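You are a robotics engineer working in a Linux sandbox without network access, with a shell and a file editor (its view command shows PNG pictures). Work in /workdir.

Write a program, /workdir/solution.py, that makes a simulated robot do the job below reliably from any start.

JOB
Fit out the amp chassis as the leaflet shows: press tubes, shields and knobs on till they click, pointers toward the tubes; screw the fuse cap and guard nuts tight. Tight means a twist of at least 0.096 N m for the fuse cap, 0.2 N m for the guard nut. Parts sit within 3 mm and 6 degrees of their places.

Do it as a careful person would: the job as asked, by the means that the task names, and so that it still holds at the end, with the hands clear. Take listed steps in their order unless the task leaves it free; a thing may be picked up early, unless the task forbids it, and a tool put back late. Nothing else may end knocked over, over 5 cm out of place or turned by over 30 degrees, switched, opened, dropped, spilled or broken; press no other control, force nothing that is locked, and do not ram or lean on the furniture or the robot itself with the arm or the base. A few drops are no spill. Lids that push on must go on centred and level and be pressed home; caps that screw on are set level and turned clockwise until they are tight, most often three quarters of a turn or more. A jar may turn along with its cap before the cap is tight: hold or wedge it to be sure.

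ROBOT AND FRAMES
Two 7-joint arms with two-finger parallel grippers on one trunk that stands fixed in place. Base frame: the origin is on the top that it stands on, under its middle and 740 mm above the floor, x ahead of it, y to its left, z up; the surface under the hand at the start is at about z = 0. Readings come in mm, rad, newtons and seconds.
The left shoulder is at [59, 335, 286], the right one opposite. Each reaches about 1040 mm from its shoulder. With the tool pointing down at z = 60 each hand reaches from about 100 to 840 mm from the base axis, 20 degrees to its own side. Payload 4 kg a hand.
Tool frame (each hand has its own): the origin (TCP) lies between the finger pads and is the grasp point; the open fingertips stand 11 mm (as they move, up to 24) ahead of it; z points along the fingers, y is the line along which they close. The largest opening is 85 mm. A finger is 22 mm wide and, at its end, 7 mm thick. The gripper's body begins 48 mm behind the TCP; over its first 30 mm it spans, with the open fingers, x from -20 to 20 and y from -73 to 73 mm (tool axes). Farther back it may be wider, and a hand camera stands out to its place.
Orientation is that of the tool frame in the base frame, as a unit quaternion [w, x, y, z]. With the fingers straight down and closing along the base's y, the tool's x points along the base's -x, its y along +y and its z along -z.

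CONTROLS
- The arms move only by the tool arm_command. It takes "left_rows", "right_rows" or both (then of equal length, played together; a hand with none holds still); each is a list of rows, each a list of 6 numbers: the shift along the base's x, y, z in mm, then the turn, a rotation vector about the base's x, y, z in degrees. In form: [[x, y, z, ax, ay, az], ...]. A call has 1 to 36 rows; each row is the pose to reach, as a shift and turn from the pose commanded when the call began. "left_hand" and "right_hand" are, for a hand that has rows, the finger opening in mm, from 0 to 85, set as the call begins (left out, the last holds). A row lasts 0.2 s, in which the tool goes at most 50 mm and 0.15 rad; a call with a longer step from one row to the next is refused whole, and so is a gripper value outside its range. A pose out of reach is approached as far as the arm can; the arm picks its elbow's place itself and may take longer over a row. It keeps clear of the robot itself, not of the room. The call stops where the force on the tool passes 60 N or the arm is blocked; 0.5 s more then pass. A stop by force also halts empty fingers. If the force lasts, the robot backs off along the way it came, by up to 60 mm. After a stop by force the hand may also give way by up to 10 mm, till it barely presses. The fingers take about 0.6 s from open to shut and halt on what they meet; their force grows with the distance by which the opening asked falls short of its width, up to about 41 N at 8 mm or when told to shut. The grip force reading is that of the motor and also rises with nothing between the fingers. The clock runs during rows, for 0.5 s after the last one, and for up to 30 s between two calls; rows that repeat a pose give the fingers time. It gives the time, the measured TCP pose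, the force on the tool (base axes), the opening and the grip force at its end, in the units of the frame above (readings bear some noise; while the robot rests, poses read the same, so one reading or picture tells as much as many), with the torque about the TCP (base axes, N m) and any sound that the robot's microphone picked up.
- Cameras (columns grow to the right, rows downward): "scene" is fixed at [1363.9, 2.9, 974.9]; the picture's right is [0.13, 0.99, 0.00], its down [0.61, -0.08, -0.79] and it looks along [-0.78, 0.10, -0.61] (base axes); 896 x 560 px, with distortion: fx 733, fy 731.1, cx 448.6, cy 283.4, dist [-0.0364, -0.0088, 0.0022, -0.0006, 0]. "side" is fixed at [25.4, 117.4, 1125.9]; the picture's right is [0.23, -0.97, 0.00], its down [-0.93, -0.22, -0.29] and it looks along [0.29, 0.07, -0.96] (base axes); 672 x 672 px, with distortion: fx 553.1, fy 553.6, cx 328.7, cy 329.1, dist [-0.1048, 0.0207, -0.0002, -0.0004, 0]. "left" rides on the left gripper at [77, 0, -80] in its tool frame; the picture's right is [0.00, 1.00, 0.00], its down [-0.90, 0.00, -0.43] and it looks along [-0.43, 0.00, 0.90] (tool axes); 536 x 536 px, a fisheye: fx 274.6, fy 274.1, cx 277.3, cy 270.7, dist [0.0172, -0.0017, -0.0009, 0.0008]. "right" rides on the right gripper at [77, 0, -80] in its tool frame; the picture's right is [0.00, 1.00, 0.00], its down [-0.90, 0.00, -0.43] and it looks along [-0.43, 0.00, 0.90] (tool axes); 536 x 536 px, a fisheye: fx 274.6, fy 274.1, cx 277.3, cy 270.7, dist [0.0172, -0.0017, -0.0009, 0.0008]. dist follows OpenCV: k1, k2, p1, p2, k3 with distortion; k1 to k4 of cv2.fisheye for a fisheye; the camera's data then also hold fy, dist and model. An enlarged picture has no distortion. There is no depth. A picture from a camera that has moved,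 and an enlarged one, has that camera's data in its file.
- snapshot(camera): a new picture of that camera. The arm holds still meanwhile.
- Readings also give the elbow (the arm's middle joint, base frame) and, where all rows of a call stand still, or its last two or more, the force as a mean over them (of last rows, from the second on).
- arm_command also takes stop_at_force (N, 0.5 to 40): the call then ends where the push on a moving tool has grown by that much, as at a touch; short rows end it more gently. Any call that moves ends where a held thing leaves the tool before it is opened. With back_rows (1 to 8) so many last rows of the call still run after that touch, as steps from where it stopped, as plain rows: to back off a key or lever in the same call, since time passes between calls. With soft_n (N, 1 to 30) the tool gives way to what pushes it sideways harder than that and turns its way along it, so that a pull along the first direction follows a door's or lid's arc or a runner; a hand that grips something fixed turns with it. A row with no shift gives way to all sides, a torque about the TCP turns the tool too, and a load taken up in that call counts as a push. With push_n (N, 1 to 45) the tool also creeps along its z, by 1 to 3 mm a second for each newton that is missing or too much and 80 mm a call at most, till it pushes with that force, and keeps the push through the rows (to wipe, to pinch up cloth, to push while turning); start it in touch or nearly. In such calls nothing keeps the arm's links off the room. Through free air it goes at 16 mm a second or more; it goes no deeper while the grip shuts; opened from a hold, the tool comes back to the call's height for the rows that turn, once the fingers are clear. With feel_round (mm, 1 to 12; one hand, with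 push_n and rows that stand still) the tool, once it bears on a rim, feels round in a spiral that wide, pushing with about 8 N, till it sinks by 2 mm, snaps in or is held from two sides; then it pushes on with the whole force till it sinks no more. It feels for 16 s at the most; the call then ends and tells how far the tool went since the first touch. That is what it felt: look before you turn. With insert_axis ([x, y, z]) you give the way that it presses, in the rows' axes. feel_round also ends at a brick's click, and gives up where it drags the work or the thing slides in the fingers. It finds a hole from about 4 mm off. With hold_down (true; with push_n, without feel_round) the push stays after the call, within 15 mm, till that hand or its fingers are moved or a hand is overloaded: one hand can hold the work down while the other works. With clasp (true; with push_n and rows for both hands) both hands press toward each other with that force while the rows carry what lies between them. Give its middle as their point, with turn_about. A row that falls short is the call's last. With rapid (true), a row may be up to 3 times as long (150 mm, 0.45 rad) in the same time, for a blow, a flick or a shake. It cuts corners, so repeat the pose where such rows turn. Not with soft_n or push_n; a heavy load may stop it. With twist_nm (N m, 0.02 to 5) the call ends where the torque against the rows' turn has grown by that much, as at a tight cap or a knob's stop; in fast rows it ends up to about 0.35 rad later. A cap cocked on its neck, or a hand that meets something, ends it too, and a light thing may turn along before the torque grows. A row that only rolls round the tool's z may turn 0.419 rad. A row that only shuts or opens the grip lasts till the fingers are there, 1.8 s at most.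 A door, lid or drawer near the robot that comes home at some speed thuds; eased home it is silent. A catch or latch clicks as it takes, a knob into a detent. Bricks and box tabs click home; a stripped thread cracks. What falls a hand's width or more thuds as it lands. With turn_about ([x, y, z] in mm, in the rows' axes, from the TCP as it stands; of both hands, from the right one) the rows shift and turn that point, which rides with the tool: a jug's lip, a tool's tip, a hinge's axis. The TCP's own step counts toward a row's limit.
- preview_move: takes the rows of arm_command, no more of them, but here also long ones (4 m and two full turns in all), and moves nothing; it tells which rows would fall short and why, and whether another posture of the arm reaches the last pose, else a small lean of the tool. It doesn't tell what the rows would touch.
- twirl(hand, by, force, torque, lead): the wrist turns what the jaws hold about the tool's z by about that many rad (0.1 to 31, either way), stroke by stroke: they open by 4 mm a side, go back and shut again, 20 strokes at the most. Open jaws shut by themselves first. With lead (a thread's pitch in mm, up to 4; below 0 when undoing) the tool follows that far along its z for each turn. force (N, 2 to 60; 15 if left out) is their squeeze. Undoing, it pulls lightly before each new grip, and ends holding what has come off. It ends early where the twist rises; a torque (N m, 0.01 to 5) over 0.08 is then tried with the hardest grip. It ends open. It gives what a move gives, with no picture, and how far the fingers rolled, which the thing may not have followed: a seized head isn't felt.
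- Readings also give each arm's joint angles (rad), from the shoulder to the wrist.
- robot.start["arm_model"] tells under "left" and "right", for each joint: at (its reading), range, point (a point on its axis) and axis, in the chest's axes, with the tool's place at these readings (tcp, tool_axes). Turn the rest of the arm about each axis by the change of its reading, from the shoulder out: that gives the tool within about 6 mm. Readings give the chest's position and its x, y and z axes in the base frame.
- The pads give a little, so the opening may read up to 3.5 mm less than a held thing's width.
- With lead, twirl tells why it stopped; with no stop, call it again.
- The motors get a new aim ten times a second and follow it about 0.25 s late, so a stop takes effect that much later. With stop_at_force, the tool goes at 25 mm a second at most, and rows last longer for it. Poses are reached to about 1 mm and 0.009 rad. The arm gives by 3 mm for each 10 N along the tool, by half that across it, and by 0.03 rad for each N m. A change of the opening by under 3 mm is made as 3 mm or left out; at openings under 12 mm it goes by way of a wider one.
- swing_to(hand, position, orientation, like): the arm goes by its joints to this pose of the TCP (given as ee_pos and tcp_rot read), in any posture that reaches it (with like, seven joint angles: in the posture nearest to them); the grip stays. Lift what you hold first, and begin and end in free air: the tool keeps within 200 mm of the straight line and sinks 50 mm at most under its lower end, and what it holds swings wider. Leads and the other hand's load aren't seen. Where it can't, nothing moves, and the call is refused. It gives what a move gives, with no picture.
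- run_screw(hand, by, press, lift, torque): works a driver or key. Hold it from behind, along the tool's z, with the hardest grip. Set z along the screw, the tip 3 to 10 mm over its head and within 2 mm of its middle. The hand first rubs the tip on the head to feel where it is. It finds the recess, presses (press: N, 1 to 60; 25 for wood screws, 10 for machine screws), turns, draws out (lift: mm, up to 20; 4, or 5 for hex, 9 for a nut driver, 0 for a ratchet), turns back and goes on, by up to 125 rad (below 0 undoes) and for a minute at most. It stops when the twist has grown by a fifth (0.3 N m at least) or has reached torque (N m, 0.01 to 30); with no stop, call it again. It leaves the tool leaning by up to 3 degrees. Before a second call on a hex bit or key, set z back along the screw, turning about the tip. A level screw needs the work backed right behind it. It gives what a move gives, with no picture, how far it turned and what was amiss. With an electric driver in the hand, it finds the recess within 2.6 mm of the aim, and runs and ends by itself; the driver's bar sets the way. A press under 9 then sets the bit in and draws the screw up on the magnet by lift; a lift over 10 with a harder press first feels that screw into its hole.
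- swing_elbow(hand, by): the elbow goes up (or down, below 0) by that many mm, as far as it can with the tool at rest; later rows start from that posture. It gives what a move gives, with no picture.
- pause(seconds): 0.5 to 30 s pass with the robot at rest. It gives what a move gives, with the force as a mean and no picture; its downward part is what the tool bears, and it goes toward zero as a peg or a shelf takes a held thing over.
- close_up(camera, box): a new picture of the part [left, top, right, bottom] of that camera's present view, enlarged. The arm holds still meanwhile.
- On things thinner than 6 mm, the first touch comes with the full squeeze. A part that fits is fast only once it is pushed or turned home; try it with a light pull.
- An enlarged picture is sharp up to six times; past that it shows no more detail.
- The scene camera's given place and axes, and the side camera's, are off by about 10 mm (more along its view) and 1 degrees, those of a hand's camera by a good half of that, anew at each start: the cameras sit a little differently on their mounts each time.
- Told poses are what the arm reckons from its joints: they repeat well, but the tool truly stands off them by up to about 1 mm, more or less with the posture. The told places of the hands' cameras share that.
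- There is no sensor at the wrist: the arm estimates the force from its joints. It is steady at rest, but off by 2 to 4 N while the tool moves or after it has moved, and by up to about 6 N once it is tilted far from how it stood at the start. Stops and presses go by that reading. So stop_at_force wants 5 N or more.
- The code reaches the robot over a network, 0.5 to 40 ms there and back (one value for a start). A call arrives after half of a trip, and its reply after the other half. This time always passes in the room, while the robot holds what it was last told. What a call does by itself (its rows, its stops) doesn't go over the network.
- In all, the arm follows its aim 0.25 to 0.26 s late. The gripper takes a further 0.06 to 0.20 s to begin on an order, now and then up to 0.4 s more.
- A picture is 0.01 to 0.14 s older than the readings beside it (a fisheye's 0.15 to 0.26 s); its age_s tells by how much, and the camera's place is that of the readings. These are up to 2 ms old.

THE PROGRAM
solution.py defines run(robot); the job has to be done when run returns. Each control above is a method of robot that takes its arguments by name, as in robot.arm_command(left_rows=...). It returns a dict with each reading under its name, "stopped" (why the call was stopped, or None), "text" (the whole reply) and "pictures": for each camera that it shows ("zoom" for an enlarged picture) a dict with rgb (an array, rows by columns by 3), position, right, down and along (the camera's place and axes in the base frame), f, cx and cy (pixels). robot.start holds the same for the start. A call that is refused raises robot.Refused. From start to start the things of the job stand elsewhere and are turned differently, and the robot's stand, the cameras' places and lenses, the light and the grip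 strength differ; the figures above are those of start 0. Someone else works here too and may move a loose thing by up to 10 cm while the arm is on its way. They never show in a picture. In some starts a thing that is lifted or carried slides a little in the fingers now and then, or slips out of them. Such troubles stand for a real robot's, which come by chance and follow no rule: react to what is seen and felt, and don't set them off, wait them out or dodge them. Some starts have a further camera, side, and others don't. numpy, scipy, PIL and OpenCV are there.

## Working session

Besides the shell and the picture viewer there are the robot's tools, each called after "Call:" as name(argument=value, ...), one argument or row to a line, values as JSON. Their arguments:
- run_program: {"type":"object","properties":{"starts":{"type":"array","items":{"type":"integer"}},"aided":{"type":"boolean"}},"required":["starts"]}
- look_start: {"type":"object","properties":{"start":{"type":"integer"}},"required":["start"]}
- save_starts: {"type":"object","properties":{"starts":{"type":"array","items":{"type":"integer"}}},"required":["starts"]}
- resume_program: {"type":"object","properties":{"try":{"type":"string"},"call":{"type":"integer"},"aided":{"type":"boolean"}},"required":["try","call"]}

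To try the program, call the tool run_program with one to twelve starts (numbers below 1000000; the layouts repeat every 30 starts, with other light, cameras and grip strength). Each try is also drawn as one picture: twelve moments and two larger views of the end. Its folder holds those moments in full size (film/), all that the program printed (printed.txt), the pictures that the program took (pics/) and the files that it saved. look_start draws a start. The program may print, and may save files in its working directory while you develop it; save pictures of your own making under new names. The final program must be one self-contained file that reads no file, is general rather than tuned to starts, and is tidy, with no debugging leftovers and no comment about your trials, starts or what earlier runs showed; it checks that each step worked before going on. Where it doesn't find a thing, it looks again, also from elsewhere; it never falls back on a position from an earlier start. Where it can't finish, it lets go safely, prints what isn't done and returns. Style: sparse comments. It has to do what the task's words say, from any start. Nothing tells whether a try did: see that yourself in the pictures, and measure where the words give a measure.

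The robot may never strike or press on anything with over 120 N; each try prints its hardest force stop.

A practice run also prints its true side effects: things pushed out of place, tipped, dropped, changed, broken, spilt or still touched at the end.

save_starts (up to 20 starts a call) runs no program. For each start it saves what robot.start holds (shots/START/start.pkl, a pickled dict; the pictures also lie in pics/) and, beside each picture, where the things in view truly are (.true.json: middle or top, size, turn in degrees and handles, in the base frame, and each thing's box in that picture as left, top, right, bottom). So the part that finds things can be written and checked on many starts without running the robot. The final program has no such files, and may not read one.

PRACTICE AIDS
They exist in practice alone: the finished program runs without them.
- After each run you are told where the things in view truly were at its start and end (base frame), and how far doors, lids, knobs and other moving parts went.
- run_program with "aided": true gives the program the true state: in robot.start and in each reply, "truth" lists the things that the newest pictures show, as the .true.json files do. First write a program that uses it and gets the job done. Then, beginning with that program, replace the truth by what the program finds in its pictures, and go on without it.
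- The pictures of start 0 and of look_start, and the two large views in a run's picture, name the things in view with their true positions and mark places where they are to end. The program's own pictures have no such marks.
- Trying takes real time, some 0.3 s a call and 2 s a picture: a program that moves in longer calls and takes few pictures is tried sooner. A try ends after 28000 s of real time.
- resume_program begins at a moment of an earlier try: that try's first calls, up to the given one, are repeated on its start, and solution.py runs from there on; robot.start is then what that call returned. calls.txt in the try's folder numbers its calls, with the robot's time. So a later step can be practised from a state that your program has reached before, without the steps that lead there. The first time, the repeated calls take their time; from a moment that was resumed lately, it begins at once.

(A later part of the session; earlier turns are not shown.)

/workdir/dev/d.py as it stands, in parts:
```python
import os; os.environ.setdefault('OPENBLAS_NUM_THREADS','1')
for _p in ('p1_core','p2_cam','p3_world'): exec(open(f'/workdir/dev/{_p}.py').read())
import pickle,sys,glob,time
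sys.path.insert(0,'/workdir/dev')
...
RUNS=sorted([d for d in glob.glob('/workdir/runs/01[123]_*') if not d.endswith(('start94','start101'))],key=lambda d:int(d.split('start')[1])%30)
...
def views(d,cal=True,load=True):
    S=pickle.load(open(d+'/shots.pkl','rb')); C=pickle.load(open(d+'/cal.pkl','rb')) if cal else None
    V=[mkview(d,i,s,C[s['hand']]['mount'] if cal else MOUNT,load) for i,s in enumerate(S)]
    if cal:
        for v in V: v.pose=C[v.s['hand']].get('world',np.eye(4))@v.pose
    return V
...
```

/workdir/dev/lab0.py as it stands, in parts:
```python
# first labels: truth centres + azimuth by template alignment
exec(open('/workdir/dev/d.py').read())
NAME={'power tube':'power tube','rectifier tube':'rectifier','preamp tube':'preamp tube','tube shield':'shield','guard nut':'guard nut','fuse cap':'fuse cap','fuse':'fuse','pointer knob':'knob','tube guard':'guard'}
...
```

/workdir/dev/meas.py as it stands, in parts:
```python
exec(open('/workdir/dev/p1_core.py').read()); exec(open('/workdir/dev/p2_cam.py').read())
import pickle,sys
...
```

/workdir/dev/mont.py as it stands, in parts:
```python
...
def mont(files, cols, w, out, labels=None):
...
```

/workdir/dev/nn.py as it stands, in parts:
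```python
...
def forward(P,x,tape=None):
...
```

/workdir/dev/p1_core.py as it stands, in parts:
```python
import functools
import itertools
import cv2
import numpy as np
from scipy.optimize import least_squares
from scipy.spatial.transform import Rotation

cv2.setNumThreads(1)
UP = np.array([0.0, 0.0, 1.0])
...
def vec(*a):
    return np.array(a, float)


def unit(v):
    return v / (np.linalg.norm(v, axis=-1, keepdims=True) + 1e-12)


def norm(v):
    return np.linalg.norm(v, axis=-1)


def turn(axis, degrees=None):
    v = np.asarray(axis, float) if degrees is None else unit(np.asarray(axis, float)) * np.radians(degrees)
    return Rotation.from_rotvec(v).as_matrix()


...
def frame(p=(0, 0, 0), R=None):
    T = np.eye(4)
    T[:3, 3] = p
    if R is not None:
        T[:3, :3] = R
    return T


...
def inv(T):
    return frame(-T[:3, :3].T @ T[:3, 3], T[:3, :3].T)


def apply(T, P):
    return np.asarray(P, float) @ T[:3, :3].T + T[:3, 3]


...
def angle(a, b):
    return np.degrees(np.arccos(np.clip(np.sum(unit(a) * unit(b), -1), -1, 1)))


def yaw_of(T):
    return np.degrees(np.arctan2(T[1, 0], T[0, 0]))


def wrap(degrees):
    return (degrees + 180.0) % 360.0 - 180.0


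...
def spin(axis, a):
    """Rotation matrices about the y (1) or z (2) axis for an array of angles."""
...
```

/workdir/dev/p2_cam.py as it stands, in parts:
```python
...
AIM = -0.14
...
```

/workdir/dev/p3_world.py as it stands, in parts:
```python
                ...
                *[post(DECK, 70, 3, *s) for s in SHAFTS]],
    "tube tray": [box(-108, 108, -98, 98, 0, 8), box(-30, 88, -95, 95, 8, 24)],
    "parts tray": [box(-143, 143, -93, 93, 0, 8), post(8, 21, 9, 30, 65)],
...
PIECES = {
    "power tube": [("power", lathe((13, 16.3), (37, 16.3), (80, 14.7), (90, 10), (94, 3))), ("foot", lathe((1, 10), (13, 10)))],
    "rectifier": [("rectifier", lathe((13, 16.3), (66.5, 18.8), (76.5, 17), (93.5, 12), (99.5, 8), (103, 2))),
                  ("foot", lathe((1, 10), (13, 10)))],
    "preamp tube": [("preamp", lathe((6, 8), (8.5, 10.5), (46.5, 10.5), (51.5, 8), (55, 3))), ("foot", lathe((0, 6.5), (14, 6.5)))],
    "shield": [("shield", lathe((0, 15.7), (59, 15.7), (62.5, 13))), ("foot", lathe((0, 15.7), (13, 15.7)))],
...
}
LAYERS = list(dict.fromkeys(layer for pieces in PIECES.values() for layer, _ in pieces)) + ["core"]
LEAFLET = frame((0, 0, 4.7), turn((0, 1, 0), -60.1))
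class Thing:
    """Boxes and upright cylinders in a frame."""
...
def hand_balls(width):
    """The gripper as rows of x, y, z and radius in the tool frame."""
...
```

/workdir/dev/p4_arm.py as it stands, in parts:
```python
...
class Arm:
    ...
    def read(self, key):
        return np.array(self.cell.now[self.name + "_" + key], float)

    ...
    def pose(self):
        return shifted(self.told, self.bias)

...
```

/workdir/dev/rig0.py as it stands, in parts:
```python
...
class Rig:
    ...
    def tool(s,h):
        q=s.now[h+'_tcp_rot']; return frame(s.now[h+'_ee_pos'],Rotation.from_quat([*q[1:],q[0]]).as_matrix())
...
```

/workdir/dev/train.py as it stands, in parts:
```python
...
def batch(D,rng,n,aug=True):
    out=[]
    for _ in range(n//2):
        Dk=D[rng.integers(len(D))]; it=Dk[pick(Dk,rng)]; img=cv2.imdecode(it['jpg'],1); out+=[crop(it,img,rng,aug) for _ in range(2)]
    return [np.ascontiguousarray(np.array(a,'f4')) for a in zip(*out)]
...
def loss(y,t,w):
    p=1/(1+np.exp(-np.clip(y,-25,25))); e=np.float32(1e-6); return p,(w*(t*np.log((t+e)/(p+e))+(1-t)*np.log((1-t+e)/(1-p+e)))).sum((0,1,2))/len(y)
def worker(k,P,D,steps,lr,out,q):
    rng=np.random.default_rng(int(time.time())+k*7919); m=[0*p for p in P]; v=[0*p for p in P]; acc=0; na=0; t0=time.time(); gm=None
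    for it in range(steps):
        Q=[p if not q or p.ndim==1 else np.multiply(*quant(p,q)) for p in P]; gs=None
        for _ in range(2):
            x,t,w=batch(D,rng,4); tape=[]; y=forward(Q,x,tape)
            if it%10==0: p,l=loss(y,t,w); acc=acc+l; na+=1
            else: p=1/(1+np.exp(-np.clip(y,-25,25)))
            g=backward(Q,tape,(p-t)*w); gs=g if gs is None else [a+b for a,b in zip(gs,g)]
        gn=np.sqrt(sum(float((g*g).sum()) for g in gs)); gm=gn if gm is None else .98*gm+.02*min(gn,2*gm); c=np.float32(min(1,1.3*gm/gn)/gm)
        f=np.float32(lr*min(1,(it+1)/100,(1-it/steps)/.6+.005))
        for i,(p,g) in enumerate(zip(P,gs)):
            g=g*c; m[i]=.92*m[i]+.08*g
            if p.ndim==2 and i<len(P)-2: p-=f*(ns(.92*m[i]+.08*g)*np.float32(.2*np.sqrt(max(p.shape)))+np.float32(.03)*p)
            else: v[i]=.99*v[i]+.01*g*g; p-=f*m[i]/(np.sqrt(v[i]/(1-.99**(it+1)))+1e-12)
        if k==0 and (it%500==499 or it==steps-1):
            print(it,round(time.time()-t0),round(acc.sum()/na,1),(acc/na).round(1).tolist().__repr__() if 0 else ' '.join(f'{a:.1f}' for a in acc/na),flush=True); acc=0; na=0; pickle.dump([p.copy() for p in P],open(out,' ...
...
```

```bash
cd /workdir; cp dev/p2_cam.py dev/old_p2_cam.py; cat > dev/p5_sight.py <<'E'


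# ---------------------------------------------------------------- sight

# A small U-Net that marks, for each layer, the pixels inside that layer's outlines.
# Each step has a kind (fold down, residual, up, plain, output), a kernel size and a number of channels.
NETWORK = [("d", 3, 20), ("r", 3, 20), ("d", 1, 36), ("r", 3, 36), ("d", 1, 44), ("r", 3, 44), ("d", 1, 48), ("r", 3, 48),
           ("r", 3, 48), ("u", 1, 44), ("r", 3, 44), ("u", 1, 36), ("r", 3, 36), ("r", 3, 36), ("p", 1, 72), ("o", 1, len(LAYERS))]


@functools.cache
def weights():
    data, out, before = io.BytesIO(lzma.decompress(base64.b85decode("".join(WEIGHTS.split())))), [], 3
    for kind, size, n in NETWORK:
        scale, *bias = np.frombuffer(data.read(4 * n + 4), "<f4")
        count = size * size * before * (4 if kind == "d" else 1) * n
        out.append((np.frombuffer(data.read(count), np.int8).reshape(size * size, -1, n) * scale, np.array(bias)))
        before = n
    return out


def segment(rgb):
    x, skips = np.sqrt(rgb.astype(np.float32) / 255) * 4 - 2, []
    for (kind, size, n), (kernel, bias) in zip(NETWORK, weights()):
        if kind == "d":
            skips.append(x)
            x = np.dstack([x[i::2, j::2] for i in (0, 1) for j in (0, 1)])
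        side = len(x)
        wide = side + size - 1
        flat = np.pad(x, ((size // 2, size // 2 + 1), (size // 2, size // 2), (0, 0))).reshape(-1, x.shape[2])
        y = bias + sum(flat[k // size * wide + k % size:][:side * wide] @ w for k, w in enumerate(kernel))
        y = y.reshape(side, wide, n)[:, :side]
        if kind == "u":
            x = cv2.resize(y, None, fx=2, fy=2) + skips.pop()
        else:
            x = y if kind == "o" else np.maximum(y + x if kind == "r" else y, 0)
    return dict(zip(LAYERS, np.ascontiguousarray(x.transpose(2, 0, 1))))


class View:
    """The network's layers for one enlarged picture, with the poses of the tool and its camera."""

    def __init__(self, rgb, f, centre, tool, mount, depth, width):
        side = 16 * round(len(rgb) * np.clip(depth / f / 0.7, 0.3, 1.3) / 16)
        self.layers = segment(cv2.resize(rgb, (side, side), interpolation=cv2.INTER_AREA if side < len(rgb) else cv2.INTER_LINEAR))
        self.size = side // 4
        self.f, self.c = f * self.size / len(rgb), centre * self.size / len(rgb) - 0.5
        self.tool, self.pose = tool, tool @ mount
        balls = hand_balls(round(min(width, 85)))
        balls = balls[(balls[:, 2] > -100) & (np.abs(balls[:, 0]) < 30)]
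        P = apply(tool, balls[:, :3])
        uv, r = self.project(P), (balls[:, 3] + 6) * self.f / self.depth(P)
        rise = r[:, None] ** 2 - (np.arange(self.size) - uv[:, :1]) ** 2
        self.hand_top = np.where(rise > 0, uv[:, 1:] - np.sqrt(np.abs(rise)), self.size).min(0)

    @property
    def eye(self):
        return self.pose[:3, 3]

    def depth(self, P):
        return (P - self.eye) @ self.pose[:3, 2]

    def project(self, P):
        X = (P - self.eye) @ self.pose[:3, :3]
        return X[..., :2] / np.maximum(X[..., 2:], 0.1) * self.f + self.c

    def rays(self, uv):
        return np.insert((uv - self.c) / self.f, 2, 1, -1) @ self.pose[:3, :3].T

    def shows(self, uv, past_hand=False):
        inside = (np.abs(uv - self.size / 2 + 0.5) < self.size / 2 - 2).all(-1)
        return inside & (past_hand | (uv[..., 1] < self.hand_top[np.clip(uv[..., 0], 0, self.size - 1).astype(int)]))

    def chance(self, layer, uv):
        flat = uv.reshape(-1, 2).astype(np.float32)
        grid = np.resize(flat, (len(flat) // 256 + 1, 256, 2))
        logit = cv2.remap(self.layers[layer], grid, None, cv2.INTER_LINEAR, borderMode=cv2.BORDER_REPLICATE)
        return expit(logit.ravel()[:len(flat)].reshape(uv.shape[:-1]))

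    def edges(self, thing, reach, past_hand=False):
        """Rows along the thing's outlines: a point, its outward way, how far out the edge lies, and how clear it is."""
        rows = [np.zeros((0, 8))]
        for layer, points in PIECES[thing.kind]:
            P = apply(thing.pose, points)
            P = P[self.depth(P) > 30]
            uv = self.project(P)
            if len(P) < 3 or not self.shows(uv, True).any():
                continue
            a = cv2.convexHull(uv.astype(np.float32), returnPoints=False)[:, 0]
            b = np.roll(a, -1)
            length = norm(uv[b] - uv[a])
            end = np.cumsum(length)
            s = np.arange(0.5, end[-1], max(1.5, end[-1] / 90))
            k = np.searchsorted(end, s)
            X = P[b[k]] + (P[a[k]] - P[b[k]]) * ((end[k] - s) / length[k])[:, None]
            at, normal, mm = self.project(X), unit(uv[b] - uv[a])[k, ::-1] * (1, -1), self.depth(X) / self.f
            steps = np.linspace(-1, 1, 17) * np.maximum(reach / mm, 2)[:, None]
            chance = self.chance(layer, at[:, None] + normal[:, None] * steps[..., None])
            drop = np.maximum(-np.diff(chance), 0)
            peak = drop ** 3 + 1e-15
            offset = np.sum(peak * (steps[:, 1:] + steps[:, :-1]) / 2, 1) / peak.sum(1)
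            clear = np.minimum(2.2 * drop.max(1) / (steps[:, 1] - steps[:, 0]), drop.sum(1))
            outward = np.column_stack([normal, -np.sum(normal * (at - self.c), 1) / self.f]) @ self.pose[:3, :3].T
            weight = clear ** 2 * LAYER_TRUST.get(layer, 1)
            rows.append(np.column_stack([X, outward, offset * mm, weight])[self.shows(at, past_hand)])
        return np.vstack(rows)


LAYER_TRUST = {"foot": 0.5, "deck": 0.15}
FREE, FLAT = vec(30, 30, 30, 1, 1, 1), vec(30, 30, 0.01, 1e-5, 1e-5, 1)


def nudged(T, step, about):
    R = turn(step[3:])
    return frame(about + step[:3] + R @ (T[:3, 3] - about), R @ T[:3, :3])


def fit(thing, views, spread=FREE, axes=np.eye(3), reaches=(9, 7, 5, 4, 3, 3), past_hand=False, arm=None):
    """Move the thing onto its outlines, by about the spread at most (mm and rad, in the axes); with an arm, also find its camera's mount."""
    prior = 1 / np.r_[spread, vec(10, 10, 10, 0.02, 0.02, 0.02) if arm else np.full(6, 1e-7)] ** 2
    total = np.zeros(12)
    for reach in reaches:
        middle, blocks = thing.middle, []
        for view in views:
            rows = view.edges(thing, reach, past_hand)
            X, m, R = rows[:, :3], rows[:, 3:6], view.tool[:3, :3]
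            blocks.append(np.hstack([m @ axes, np.cross(X - middle, m) @ axes, -m @ R, -np.cross(X - view.eye, m) @ R, rows[:, 6:]]))
        J, offset, weight = np.split(np.vstack(blocks), (12, 13), 1)
        step = np.zeros((12, 1))
        for scale in (reach, reach / 3, reach / 6):
            W = J * weight / (1 + ((offset - J @ step) / scale) ** 2)
            step = np.linalg.solve(W.T @ J + np.diag(prior), W.T @ offset - (prior * total)[:, None])
        step = step[:, 0]
        total += step
        thing.pose = nudged(thing.pose, np.r_[axes @ step[:3], axes @ step[3:6]], middle)
        if arm:
            arm.mount = nudged(arm.mount, step[6:], arm.mount[:3, 3])
            for view in views:
                view.pose = view.tool @ arm.mount
    return thing


def match(thing, view, past_hand=False):
    """The share of the thing's outline that the view bears out, or NaN where it does not show."""
    offset, weight = view.edges(thing, 3, past_hand)[:, 6:].T
    return np.mean(weight * np.exp(-(offset / 2) ** 2)) if len(offset) > 5 else np.nan


@functools.cache
def probes(kind):
    """For each piece, points just inside it."""
    rng, out = np.random.default_rng(0), []
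    for layer, points in PIECES[kind]:
        P = rng.permutation(points)[:max(60 // len(PIECES[kind]), 5)]
        inward = points.mean(0) - P
        out.append((layer, P + inward * np.minimum(0.5, 2.5 / norm(inward))[:, None]))
    return out


def search(kind, centres, views, spread):
    """The thing, with its middle near one of the centres, whose pieces fall best within their layers."""
    rng, flat = np.random.default_rng(0), kind not in PARTS or kind == "guard"
    rest = LEAFLET if kind == "leaflet" else np.eye(4)
    middle = PIECES[kind][0][1].mean(0) if flat else vec(0, 0, Thing(kind, rest).high[2] / 2)
    count, freedom = (1200, UP) if flat else (400, np.ones(3))
    p = centres[rng.integers(len(centres), size=count)]
    R = spin(2, rng.uniform(0, 2 * np.pi, count)) @ rest[:3, :3] if flat else Rotation.random(count, rng).as_matrix()
    for size in (0.7, 0.5, 0.3, 0.2, 0.12, 0.07, 0):
        score = 0
        for layer, points in probes(kind):
            P, total, seen = (points - middle) @ R.swapaxes(1, 2) + p[:, None], 0.1, 0.4
            for view in views:
                uv = view.project(P)
                shown = view.shows(uv)
                total, seen = total + shown * view.chance(layer, uv), seen + shown
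            score = score + (total / seen).mean(1)
        best = np.repeat(np.argsort(-score)[:20], 12)
        noise = rng.normal(size=(len(best), 6)) * size * (np.arange(len(best)) % 12 > 0)[:, None]
        p, R = p[best] + noise[:, :3] * spread * (1, 1, not flat), turn(noise[:, 3:] * freedom * (0.4 if flat else 0.7)) @ R[best]
        R[1::12] = spin(2, np.pi) @ R[1::12] if flat else R[1::12] @ spin(1, np.pi)
    return Thing(kind, frame(p[0] - R[0] @ middle, R[0]))


def find_flat(kind, views):
    """A thing that stands flat on the table."""
    layer, points = PIECES[kind][-1 if kind == "tube tray" else 0]
    height = apply(LEAFLET if kind == "leaflet" else np.eye(4), points)[:, 2].mean() + 8 * (kind == "guard")
    centres = []
    for view in views:
        uv = np.argwhere(view.layers[layer] > 1)[:, ::-1]
        rays = view.rays(uv[view.shows(uv)])
        centres += list(view.eye + rays * (height - view.eye[2]) / np.minimum(rays[:, 2:], -0.3))
    return search(kind, np.array(centres), views, 40) if len(centres) > 40 else None


def find_parts(kind, views):
    """The parts of a kind that two or more of the views show."""
    layer, heights = PIECES[kind][0][0], np.arange(2, 130, 1.5)[:, None]
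    P = [np.zeros((0, 3))]
    for view in views:
        heat = expit(view.layers["core"]) * expit(view.layers[layer])
        uv = np.argwhere((heat > 0.08) & (heat == cv2.dilate(heat, np.ones((5, 5)))))[:, ::-1]
        P += [view.eye + ray * (heights - view.eye[2]) / min(ray[2], -0.3) for ray in view.rays(uv[view.shows(uv)])]
    P = np.vstack(P)
    if not len(P):
        return []
    uv = np.array([view.project(P) for view in views])
    votes = np.array([np.sqrt(view.chance("core", at) * view.chance(layer, at)) * view.shows(at) for view, at in zip(views, uv)])
    found = []
    while len(found) < 6 and (support := votes.sum(0) - votes.max(0)).max() > 0.3:
        best = support.argmax()
        near = [views[k] for k in np.argsort(-votes[:, best])[:6] if votes[k, best] > 0.15]
        part = fit(search(kind, P[best:best + 1], near, 3), near)
        part.sureness = np.sort(np.nan_to_num([match(part, view) for view in near]))[-2:].mean()
        votes *= norm(uv - uv[:, best:best + 1]) > 3.5
        if part.sureness > 0.2 and all(norm(part.middle - other.middle) > 12 for other in found):
            found.append(part)
    return sorted(found, key=lambda part: -part.sureness)
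E
python3 - <<'E'
s=open('/workdir/dev/p1_core.py').read()
s=s.replace("import functools\nimport itertools\n","import base64\nimport functools\nimport io\nimport itertools\nimport lzma\n\n").replace("from scipy.optimize import least_squares\n","").replace("import Rotation\n","import Rotation\nfrom scipy.special import expit\n")
open('/workdir/dev/p1_core.py','w').write(s)
s=open('/workdir/dev/p3_world.py').read()
s=s.replace('LAYERS = list','PARTS = {"power tube": 2, "rectifier": 1, "guard": 1, "guard nut": 2, "preamp tube": 3, "shield": 3, "fuse": 1, "fuse cap": 1, "knob": 3}\nLAYERS = list')
open('/workdir/dev/p3_world.py','w').write(s)
s=open('/workdir/dev/d.py').read()
s=s.replace("'p2_cam'","'old_p2_cam'").replace("import pickle,","from scipy.optimize import least_squares\nimport pickle,")
open('/workdir/dev/d.py','w').write(s)
E
cat > dev/s.py <<'E'
# dev: runtime sight on stored pictures
exec(open('/workdir/dev/mos.py').read().split("if __name__=='__main__':\n    n=")[0])
OldView=View; exec(open('/workdir/dev/p5_sight.py').read()); NetView=View; View=OldView
def use(net):
    global weights
    P=pickle.load(open(net,'rb')); W=[(P[2*i].reshape(k*k,-1,n),P[2*i+1]) for i,(_,k,n) in enumerate(NETWORK)]; weights=lambda:W
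def netview(v,depth=None):
    if depth is None: a=v.pose[:3,:3]@vec(0,np.sin(AIM),np.cos(AIM)); depth=(v.pose[2,3]-(60 if v.s['tag']=='chassis' else 20))/max(-a[2],.5)
    n=NetView(v.rgb,v.f,v.c+.5,v.tool,inv(v.tool)@v.pose,depth,v.s['w']); n.v=v; n.i=v.i; return n
def draw(v,things,gamma=.7):
    im=(255*(v.rgb[...,::-1]/255)**gamma).astype('u1').copy()
    for t in things:
        for l,P in PIECES[t.kind]:
            W=apply(t.pose,P); W=W[(W-v.pose[:3,3])@v.pose[:3,2]>20]
            if len(W)>2: cv2.polylines(im,[(cv2.convexHull(v.project(W).astype('f4')).clip(-3000,3000)*16).astype('i4')],True,(0,255,255) if l=='foot' else (0,255,0) if t.kind in PARTS else (255,200,0),1,cv2.LINE_AA,4)
    return im
E
cat > /tmp/a.py <<'E'
exec(open('/workdir/dev/s.py').read()); use('/workdir/net1.pkl')
SC=pickle.load(open('/workdir/dev/scenes.pkl','rb')); d=RUNS[int(sys.argv[1])]; V=[v for v in views(d) if v.s['tag']=='survey']; t0=time.time(); N=[netview(v) for v in V]; print('net',(time.time()-t0)/len(V)); TH=[]
for k in PIECES:
    t0=time.time()
    if k in PARTS and k!='guard': L=find_parts(k,N)
    else: L=[fit(find_flat(k,N),N,FREE if k=='guard' else FLAT,reaches=(20,12,8,5,4,3))]; L[0].sureness=np.nanmean([match(L[0],n) for n in N])
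    TH+=L
    for t in L:
        ref=[r for r in SC[d] if r['kind']==k and r['pose'] is not None]; r=min(ref,key=lambda r:norm(Thing(k,r['pose']).middle-t.middle)); R=Thing(k,r['pose'])
        print(k,round(t.sureness,2),t.middle-R.middle,round(angle(t.axis,R.axis),1),round(wrap(yaw_of(t.pose)-yaw_of(R.pose)),1),round(time.time()-t0,2))
mont([draw(v,TH) for v in V[1:4]+V[8:11]],3,536,'/workdir/view/a.png',list(range(6)))
E
python3 /tmp/a.py 3
```

```text
net 0.2555009296962193
power tube 0.24 [-0.06 -0.25  3.83] 1.5 25.2 1.91
rectifier 0.22 [-10.92 -19.85  -2.87] 107.8 124.1 1.2
preamp tube 0.31 [-0.72  0.26  1.23] 6.6 -95.4 1.37
preamp tube 0.31 [-2.21 -3.45  6.07] 5.3 97.2 1.37
preamp tube 0.26 [-4.05  8.87 34.52] 9.4 96.2 1.37
preamp tube 0.25 [0.11 0.28 6.54] 7.2 -13.1 1.37
preamp tube 0.23 [-8.64 -4.27  9.16] 109.3 -19.8 1.37
shield 0.47 [1.06 1.04 0.99] 175.3 91.9 1.65
shield 0.33 [-0.25 -0.19  2.66] 2.3 -27.4 1.65
shield 0.33 [-0.41  3.68 -0.07] 4.2 -84.1 1.65
shield 0.31 [ 0.23 -2.74 13.08] 139.7 105.4 1.65
shield 0.21 [-4.54 18.77 10.61] 91.9 -168.7 1.65
guard nut 0.52 [57.07 -9.87 -4.09] 20.7 -135.1 0.16
guard nut 0.48 [-0.75 -0.69  3.68] 167.5 17.1 0.16
fuse cap 0.5 [-0.8  -0.83  1.05] 5.9 -3.7 0.08
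fuse 0.22 [-0.27 -0.52  1.31] 173.4 115.4 0.2
guard 0.19 [-1.3  -0.76  0.69] 0.5 -0.2 0.27
chassis 0.42 [ 0.08 -0.02  0.  ] 0.0 -0.1 0.58
tube tray 0.07 [-11.56  57.17  15.  ] 0.0 -89.1 0.21
parts tray 0.14 [-50.3  786.17  -0.  ] 0.0 90.3 0.17
cable tray 0.02 [ -15.63 -120.9    -0.  ] 0.0 -134.5 0.19Traceback (most recent call last):
  File "/tmp/a.py", line 6, in <module>
    else: L=[fit(find_flat(k,N),N,FREE if k=='guard' else FLAT,reaches=(20,12,8,5,4,3))]; L[0].sureness=np.nanmean([match(L[0],n) for n in N])
             ~~~^^^^^^^^^^^^^^^^^^^^^^^^^^^^^^^^^^^^^^^^^^^^^^^^^^^^^^^^^^^^^^^^^^^^^^^
  File "<string>", line 123, in fit
AttributeError: 'NoneType' object has no attribute 'middle'
```

View /workdir/view/a.png

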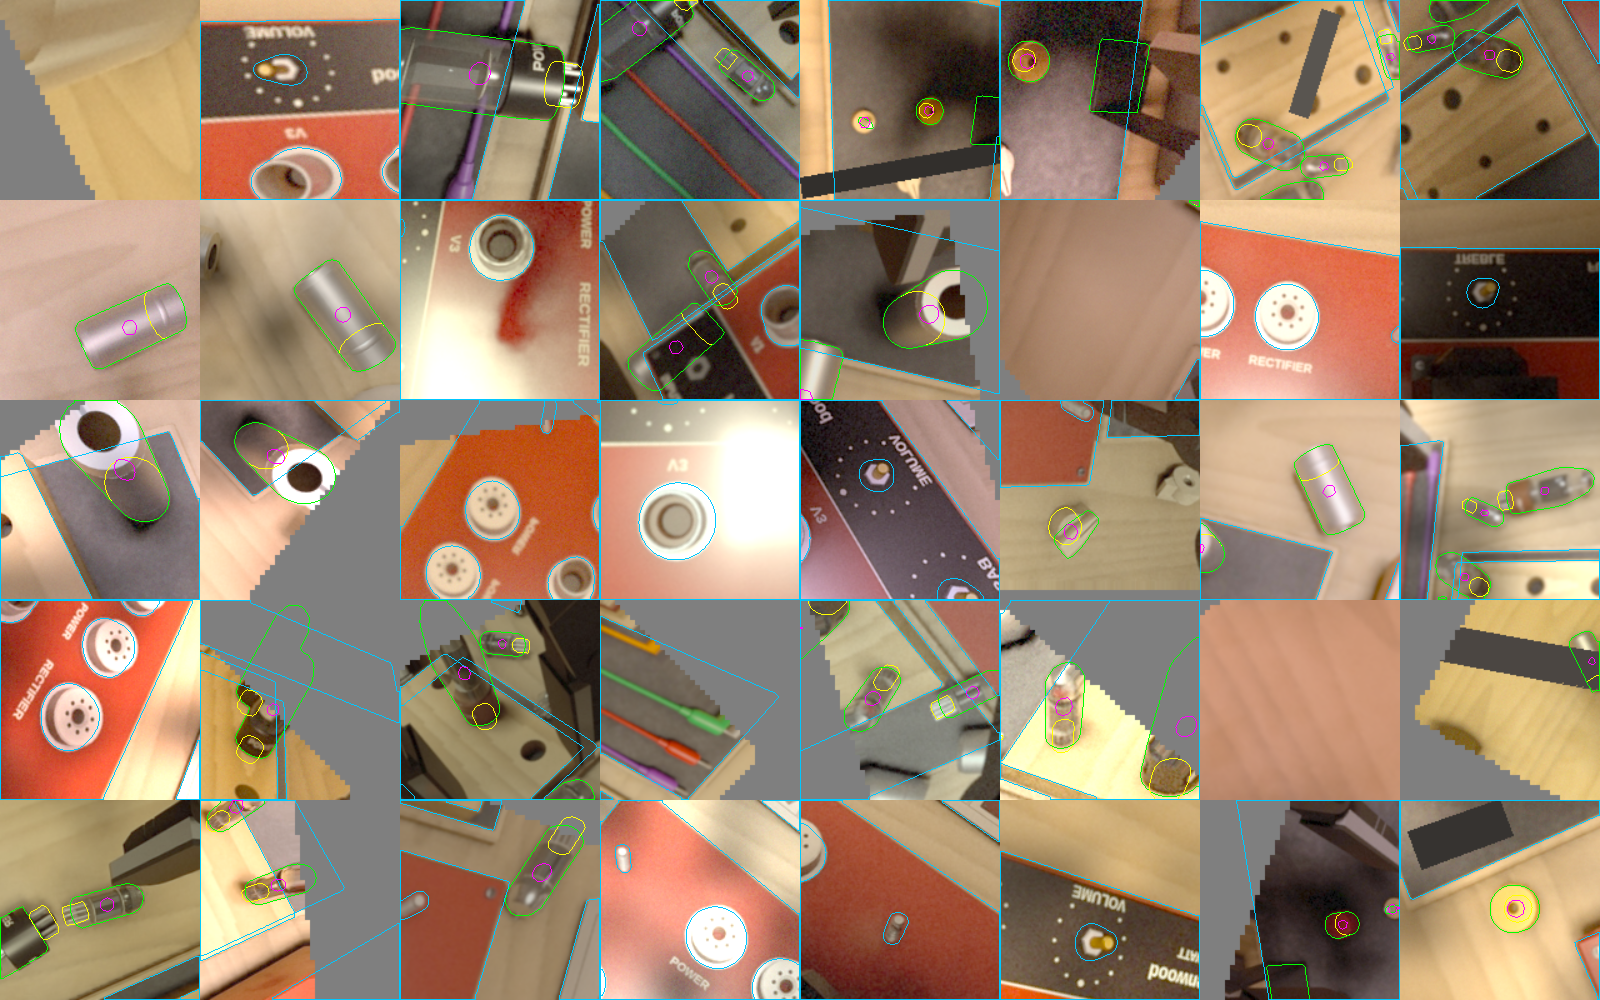

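```bash
cd /workdir; cat > /tmp/a.py <<'E'
exec(open('/workdir/dev/s.py').read()); use(sys.argv[1]); import nn
d=RUNS[3]; V=views(d); v=V[12]; x=v.rgb[:256,:256]; a=segment(x); b=nn.forward(pickle.load(open(sys.argv[1],'rb')),np.sqrt(x.astype('f4')/255)[None]*4-2)[0]; print(abs(a['felt']-b[...,13]).max())
COL=dict(power=(255,0,0),foot=(0,255,255),rectifier=(0,100,255),preamp=(0,255,0),shield=(200,200,200),nut=(0,200,200),cap=(0,0,255),fuse=(255,255,0),knob=(150,255,200),guard=(255,0,255),flange=(150,0,150),deck=(0,0,80),socket=(150,150,255),felt=(90,40,0),block=(0,70,90),bin=(0,90,0),leaflet=(70,70,70),core=(255,0,255))
ims=[]
for i in (12,14,25,54,31,36,70,59):
    n=netview(V[i]); o=sum(expit(cv2.resize(n.layers[k],(536,536)))[...,None]*np.array(c) for k,c in COL.items()); ims+=[draw(V[i],[]),o.clip(0,255).astype('u1')]
mont(ims,4,400,'/workdir/view/a.png',list(range(16)))
E
python3 /tmp/a.py net1.pkl
```

```text
3.8146973e-06
```

View /workdir/view/a.png

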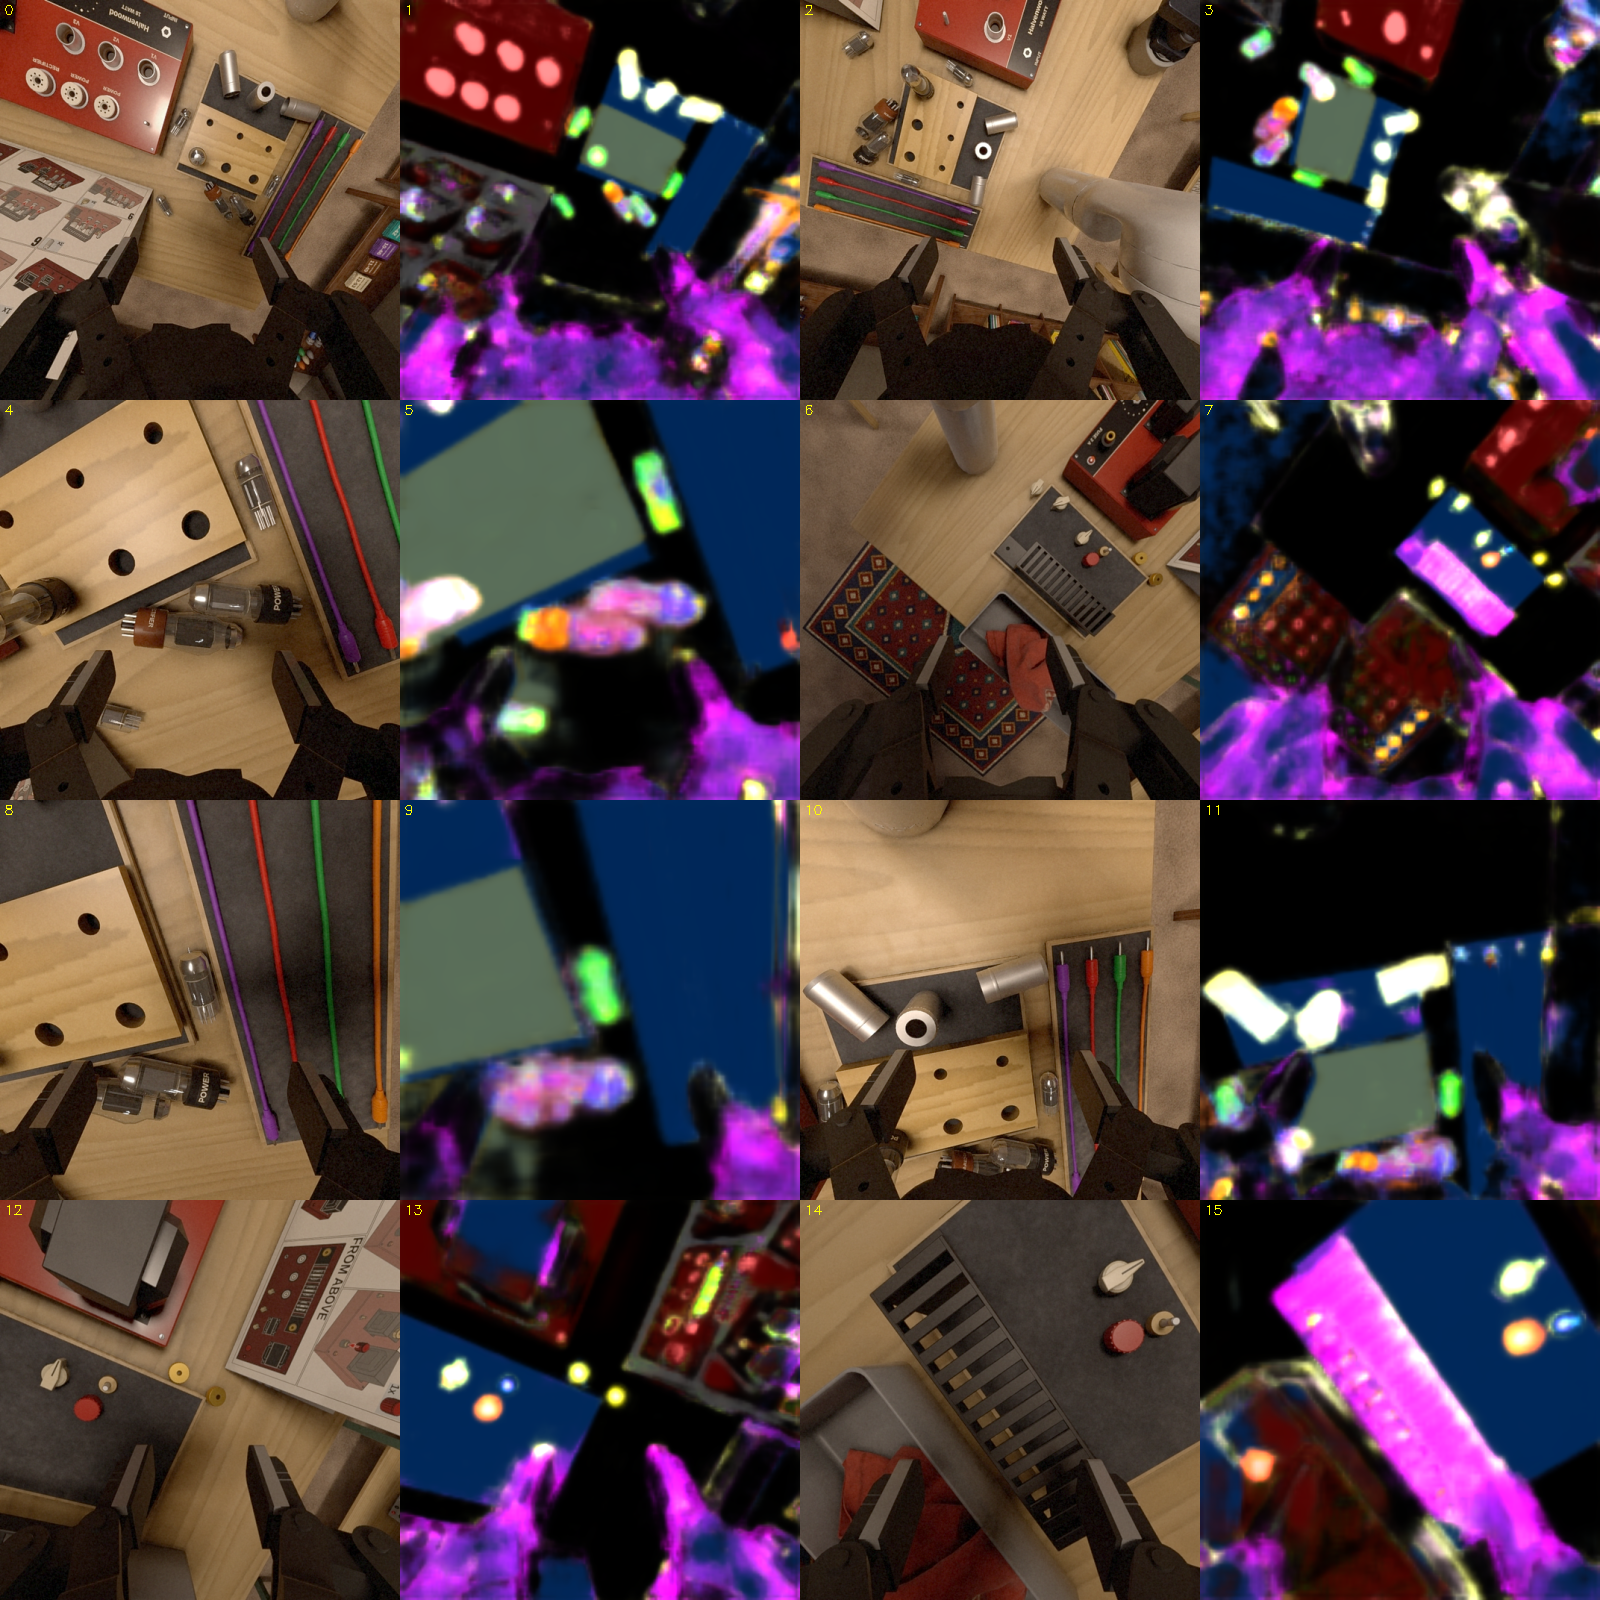

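```bash
cd /workdir; python3 - <<'E'
s=open('dev/train.py').read()
s=s.replace("np.float32(.03)*p","np.float32(WD)*p").replace("S=160;","WD=float(os.environ.get('WD',.1)); S=160;")
open('dev/train.py','w').write(s)
E
cat > dev/val.py <<'E'
import sys; sys.path.insert(0,'/workdir/dev')
from train import *
D=[pickle.load(open(os.environ.get('DATA','/workdir/data_a.pkl'),'rb'))]; rng=np.random.default_rng(5); nets=[pickle.load(open(f,'rb')) for f in sys.argv[1:]]; acc=[0]*len(nets); act=[0]*len(nets)
for _ in range(60):
    x,t,w=batch(D,rng,8,False)
    for i,P in enumerate(nets): tp=[]; acc[i]=acc[i]+loss(forward(P,x,tp),t,w)[1]/60; act[i]=act[i]+np.array([[((y>0).mean((0,1,2))<.005).mean(),y.std()] for _,_,y in tp])/60
for f,a,b,P in zip(sys.argv[1:],acc,act,nets):
    print(f,round(a.sum(),1),' '.join(f'{v:.1f}' for v in a))
    if os.environ.get('V'): print(' dead',*b[:,0].round(2),'\n std',*b[:,1].round(1),'\n w',*[round(float(p.std()),2) for p in P[::2]])
E
(python3 dev/train.py /tmp/n1.pkl 1500 .002 - 1 0 data_a.pkl >/dev/null & python3 dev/train.py /tmp/n2.pkl 1500 .0007 - 1 0 data_a.pkl > /dev/null; wait); V=1 python3 dev/val.py net1.pkl /tmp/n1.pkl /tmp/n2.pkl
```

```text
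net1.pkl 278.3 44.3 43.4 30.3 31.8 8.7 2.5 3.2 1.3 3.6 9.2 11.2 9.3 7.0 33.0 17.5 1.8 3.6 16.7
 dead 0.0 0.0 0.03 0.0 0.0 0.0 0.0 0.0 0.02 0.0 0.0 0.0 0.0 0.0 0.08 0.47 
 std 0.4 0.6 0.3 0.5 0.5 0.8 1.0 1.5 1.8 1.2 1.6 0.9 1.9 4.9 1.8 6.5 
 w 0.21 0.14 0.14 0.15 0.14 0.16 0.15 0.16 0.14 0.07 0.15 0.07 0.13 0.12 0.12 0.35
/tmp/n1.pkl 405.3 55.4 56.7 38.4 44.7 17.1 5.1 4.5 2.5 6.8 13.4 16.5 13.5 11.5 53.5 37.3 2.4 4.9 21.2
 dead 0.0 0.0 0.03 0.0 0.02 0.0 0.0 0.0 0.0 0.0 0.0 0.0 0.0 0.0 0.01 0.5 
 std 0.4 0.6 0.4 0.6 0.5 0.6 0.6 0.8 1.1 0.9 1.2 1.0 1.7 3.7 3.0 4.4 
 w 0.12 0.06 0.13 0.05 0.1 0.05 0.09 0.05 0.05 0.09 0.05 0.09 0.05 0.05 0.19 0.08
/tmp/n2.pkl 536.5 68.4 67.1 46.4 53.8 26.7 8.6 6.4 4.3 8.2 18.6 19.0 21.0 16.1 74.9 62.6 2.9 6.0 25.4
 dead 0.0 0.0 0.03 0.0 0.07 0.0 0.02 0.0 0.0 0.0 0.01 0.0 0.0 0.0 0.01 0.54 
 std 0.7 0.7 0.8 1.1 1.2 1.4 1.6 1.9 2.3 2.4 2.6 2.3 3.0 4.8 5.0 3.7 
 w 0.13 0.05 0.15 0.04 0.11 0.03 0.1 0.03 0.03 0.1 0.04 0.11 0.04 0.04 0.22 0.05
```

```bash
cd /workdir; python3 - <<'E'
s=open('dev/train.py').read()
a=s.index("        for i,(p,g) in enumerate(zip(P,gs)):"); b=s.index("        if k==0 and (it%500")
s=s[:a]+'''        for i in range(0,len(P),2):
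            g=np.vstack([gs[i],gs[i+1]])*c; o=ST.setdefault(i,dict(L=0,R=0,m=0*g,v=0*g)); b2=np.float32(.995)
            if 'A' in o:
                A,B=o['A'],o['B']; r=A.T@g@B; o['m']=np.float32(B1)*o['m']+np.float32(1-B1)*r; o['v']=b2*o['v']+(1-b2)*r*r
                u=A@(o['m']/(np.sqrt(o['v']/(1-b2**it))+np.float32(1e-9)))@B.T*f*np.float32(3 if i==len(P)-2 else 1)
                P[i]-=u[:-1]+f*np.float32(WD)*P[i]; P[i+1]-=u[-1]
            o['L']=b2*o['L']+g@g.T; o['R']=b2*o['R']+g.T@g
            if 'A' not in o or (it<60 and it%5==0) or (it+i)%30==0:
                A2,B2=[np.ascontiguousarray(np.linalg.eigh(M.astype('f8'))[1],'f4') for M in(o['L'],o['R'])]
                if 'A' in o: a,b=A2.T@o['A'],o['B'].T@B2; o['m']=a@o['m']@b; o['v']=(a*a)@o['v']@(b*b)
                o['A'],o['B']=A2,B2
'''+s[b:]
s=s.replace("acc=0; na=0; t0=time.time(); gm=None","acc=0; na=0; t0=time.time(); gm=None; ST={}; B1=.95")
open('dev/train.py','w').write(s)
E
(WD=.03 python3 dev/train.py /tmp/n1.pkl 1500 .004 - 1 0 data_a.pkl  & WD=.03 python3 dev/train.py /tmp/n2.pkl 1500 .012 - 1 0 data_a.pkl > /dev/null; wait); V=1 python3 dev/val.py /tmp/n1.pkl /tmp/n2.pkl
```

```text
499 85 957.1 78.6 100.0 74.2 89.9 86.0 25.1 19.0 11.9 24.4 30.5 29.7 36.0 41.2 153.1 107.4 3.1 7.3 39.7
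999 171 540.8 44.9 59.3 36.8 44.0 38.4 14.0 6.2 4.5 14.0 24.6 29.2 27.0 29.4 78.0 57.6 5.2 5.1 22.7
1499 247 441.9 49.8 58.6 40.2 41.6 29.1 7.9 3.9 3.7 6.1 17.9 18.2 17.7 14.6 61.2 41.5 2.8 4.4 22.6
/tmp/n1.pkl 367.0 52.8 52.3 36.5 41.2 14.4 4.2 5.0 2.0 5.3 12.0 14.2 12.1 11.0 45.6 32.0 2.0 4.7 19.5
 dead 0.0 0.0 0.03 0.0 0.02 0.0 0.0 0.0 0.0 0.0 0.0 0.0 0.0 0.0 0.04 0.49 
 std 0.5 0.5 0.4 0.6 0.6 0.8 0.9 1.3 1.7 1.4 1.4 1.1 1.3 1.9 1.5 3.5 
 w 0.15 0.11 0.15 0.11 0.13 0.11 0.12 0.1 0.1 0.09 0.1 0.08 0.09 0.08 0.18 0.17
/tmp/n2.pkl 572.1 71.7 65.1 50.8 52.3 29.7 7.0 6.9 4.0 8.6 20.1 21.5 22.7 19.5 84.4 73.9 2.8 6.3 25.0
 dead 0.0 0.04 0.06 0.0 0.0 0.02 0.0 0.0 0.0 0.11 0.95 0.0 0.03 0.0 0.29 0.57 
 std 0.4 0.6 0.4 0.6 0.9 2.4 5.1 13.1 50.3 71.2 0.7 0.7 0.9 1.4 0.7 3.1 
 w 0.24 0.21 0.19 0.21 0.23 0.23 0.23 0.22 0.2 0.11 0.15 0.08 0.16 0.12 0.12 0.27
```

```bash
cd /workdir
cat > /tmp/a.py <<'E'
import sys; sys.path.insert(0,'/workdir/dev')
from train import *
D=[pickle.load(open('/workdir/data_a.pkl','rb'))]; rng=np.random.default_rng(1); P=pickle.load(open(sys.argv[1],'rb')); R=[]; ch=eval(sys.argv[2])
for _ in range(50):
    x,t,w=batch(D,rng,8,False); y=forward(P,x)
    for i in range(8): p,l=loss(y[i:i+1],t[i:i+1],w[i:i+1]); R.append((l[ch].sum(),x[i],t[i],p[0]))
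R.sort(key=lambda r:-r[0]); print([round(r[0]) for r in R[::10]]); ims=[]
for l,a,b,p in R[:8]+R[8:104:6]:
    im=cv2.resize(((a+2)/4*255).clip(0,255).astype('u1')[...,::-1],(200,200))
    for k,c in zip(ch,np.eye(3)*255):
        m=(cv2.resize(b[...,k],(200,200))>.5).astype('u1'); cs,_=cv2.findContours(m,cv2.RETR_LIST,cv2.CHAIN_APPROX_NONE); cv2.drawContours(im,cs,-1,c.tolist(),1)
    ims+=[im,cv2.resize((p[...,ch]*255).astype('u1'),(200,200))]
cv2.imwrite('/workdir/view/a.png',np.vstack([np.hstack(ims[i*8:i*8+8]) for i in range(6)]))
E
python3 /tmp/a.py net1.pkl [0,3,2]
```

```text
[611, 465, 382, 322, 287, 260, 231, 209, 186, 156, 134, 119, 100, 89, 76, 58, 41, 27, 21, 13, 8, 6, 5, 4, 3, 3, 2, 1, 1, 1, 1, 1, 1, 1, 0, 0, 0, 0, 0, 0]
```

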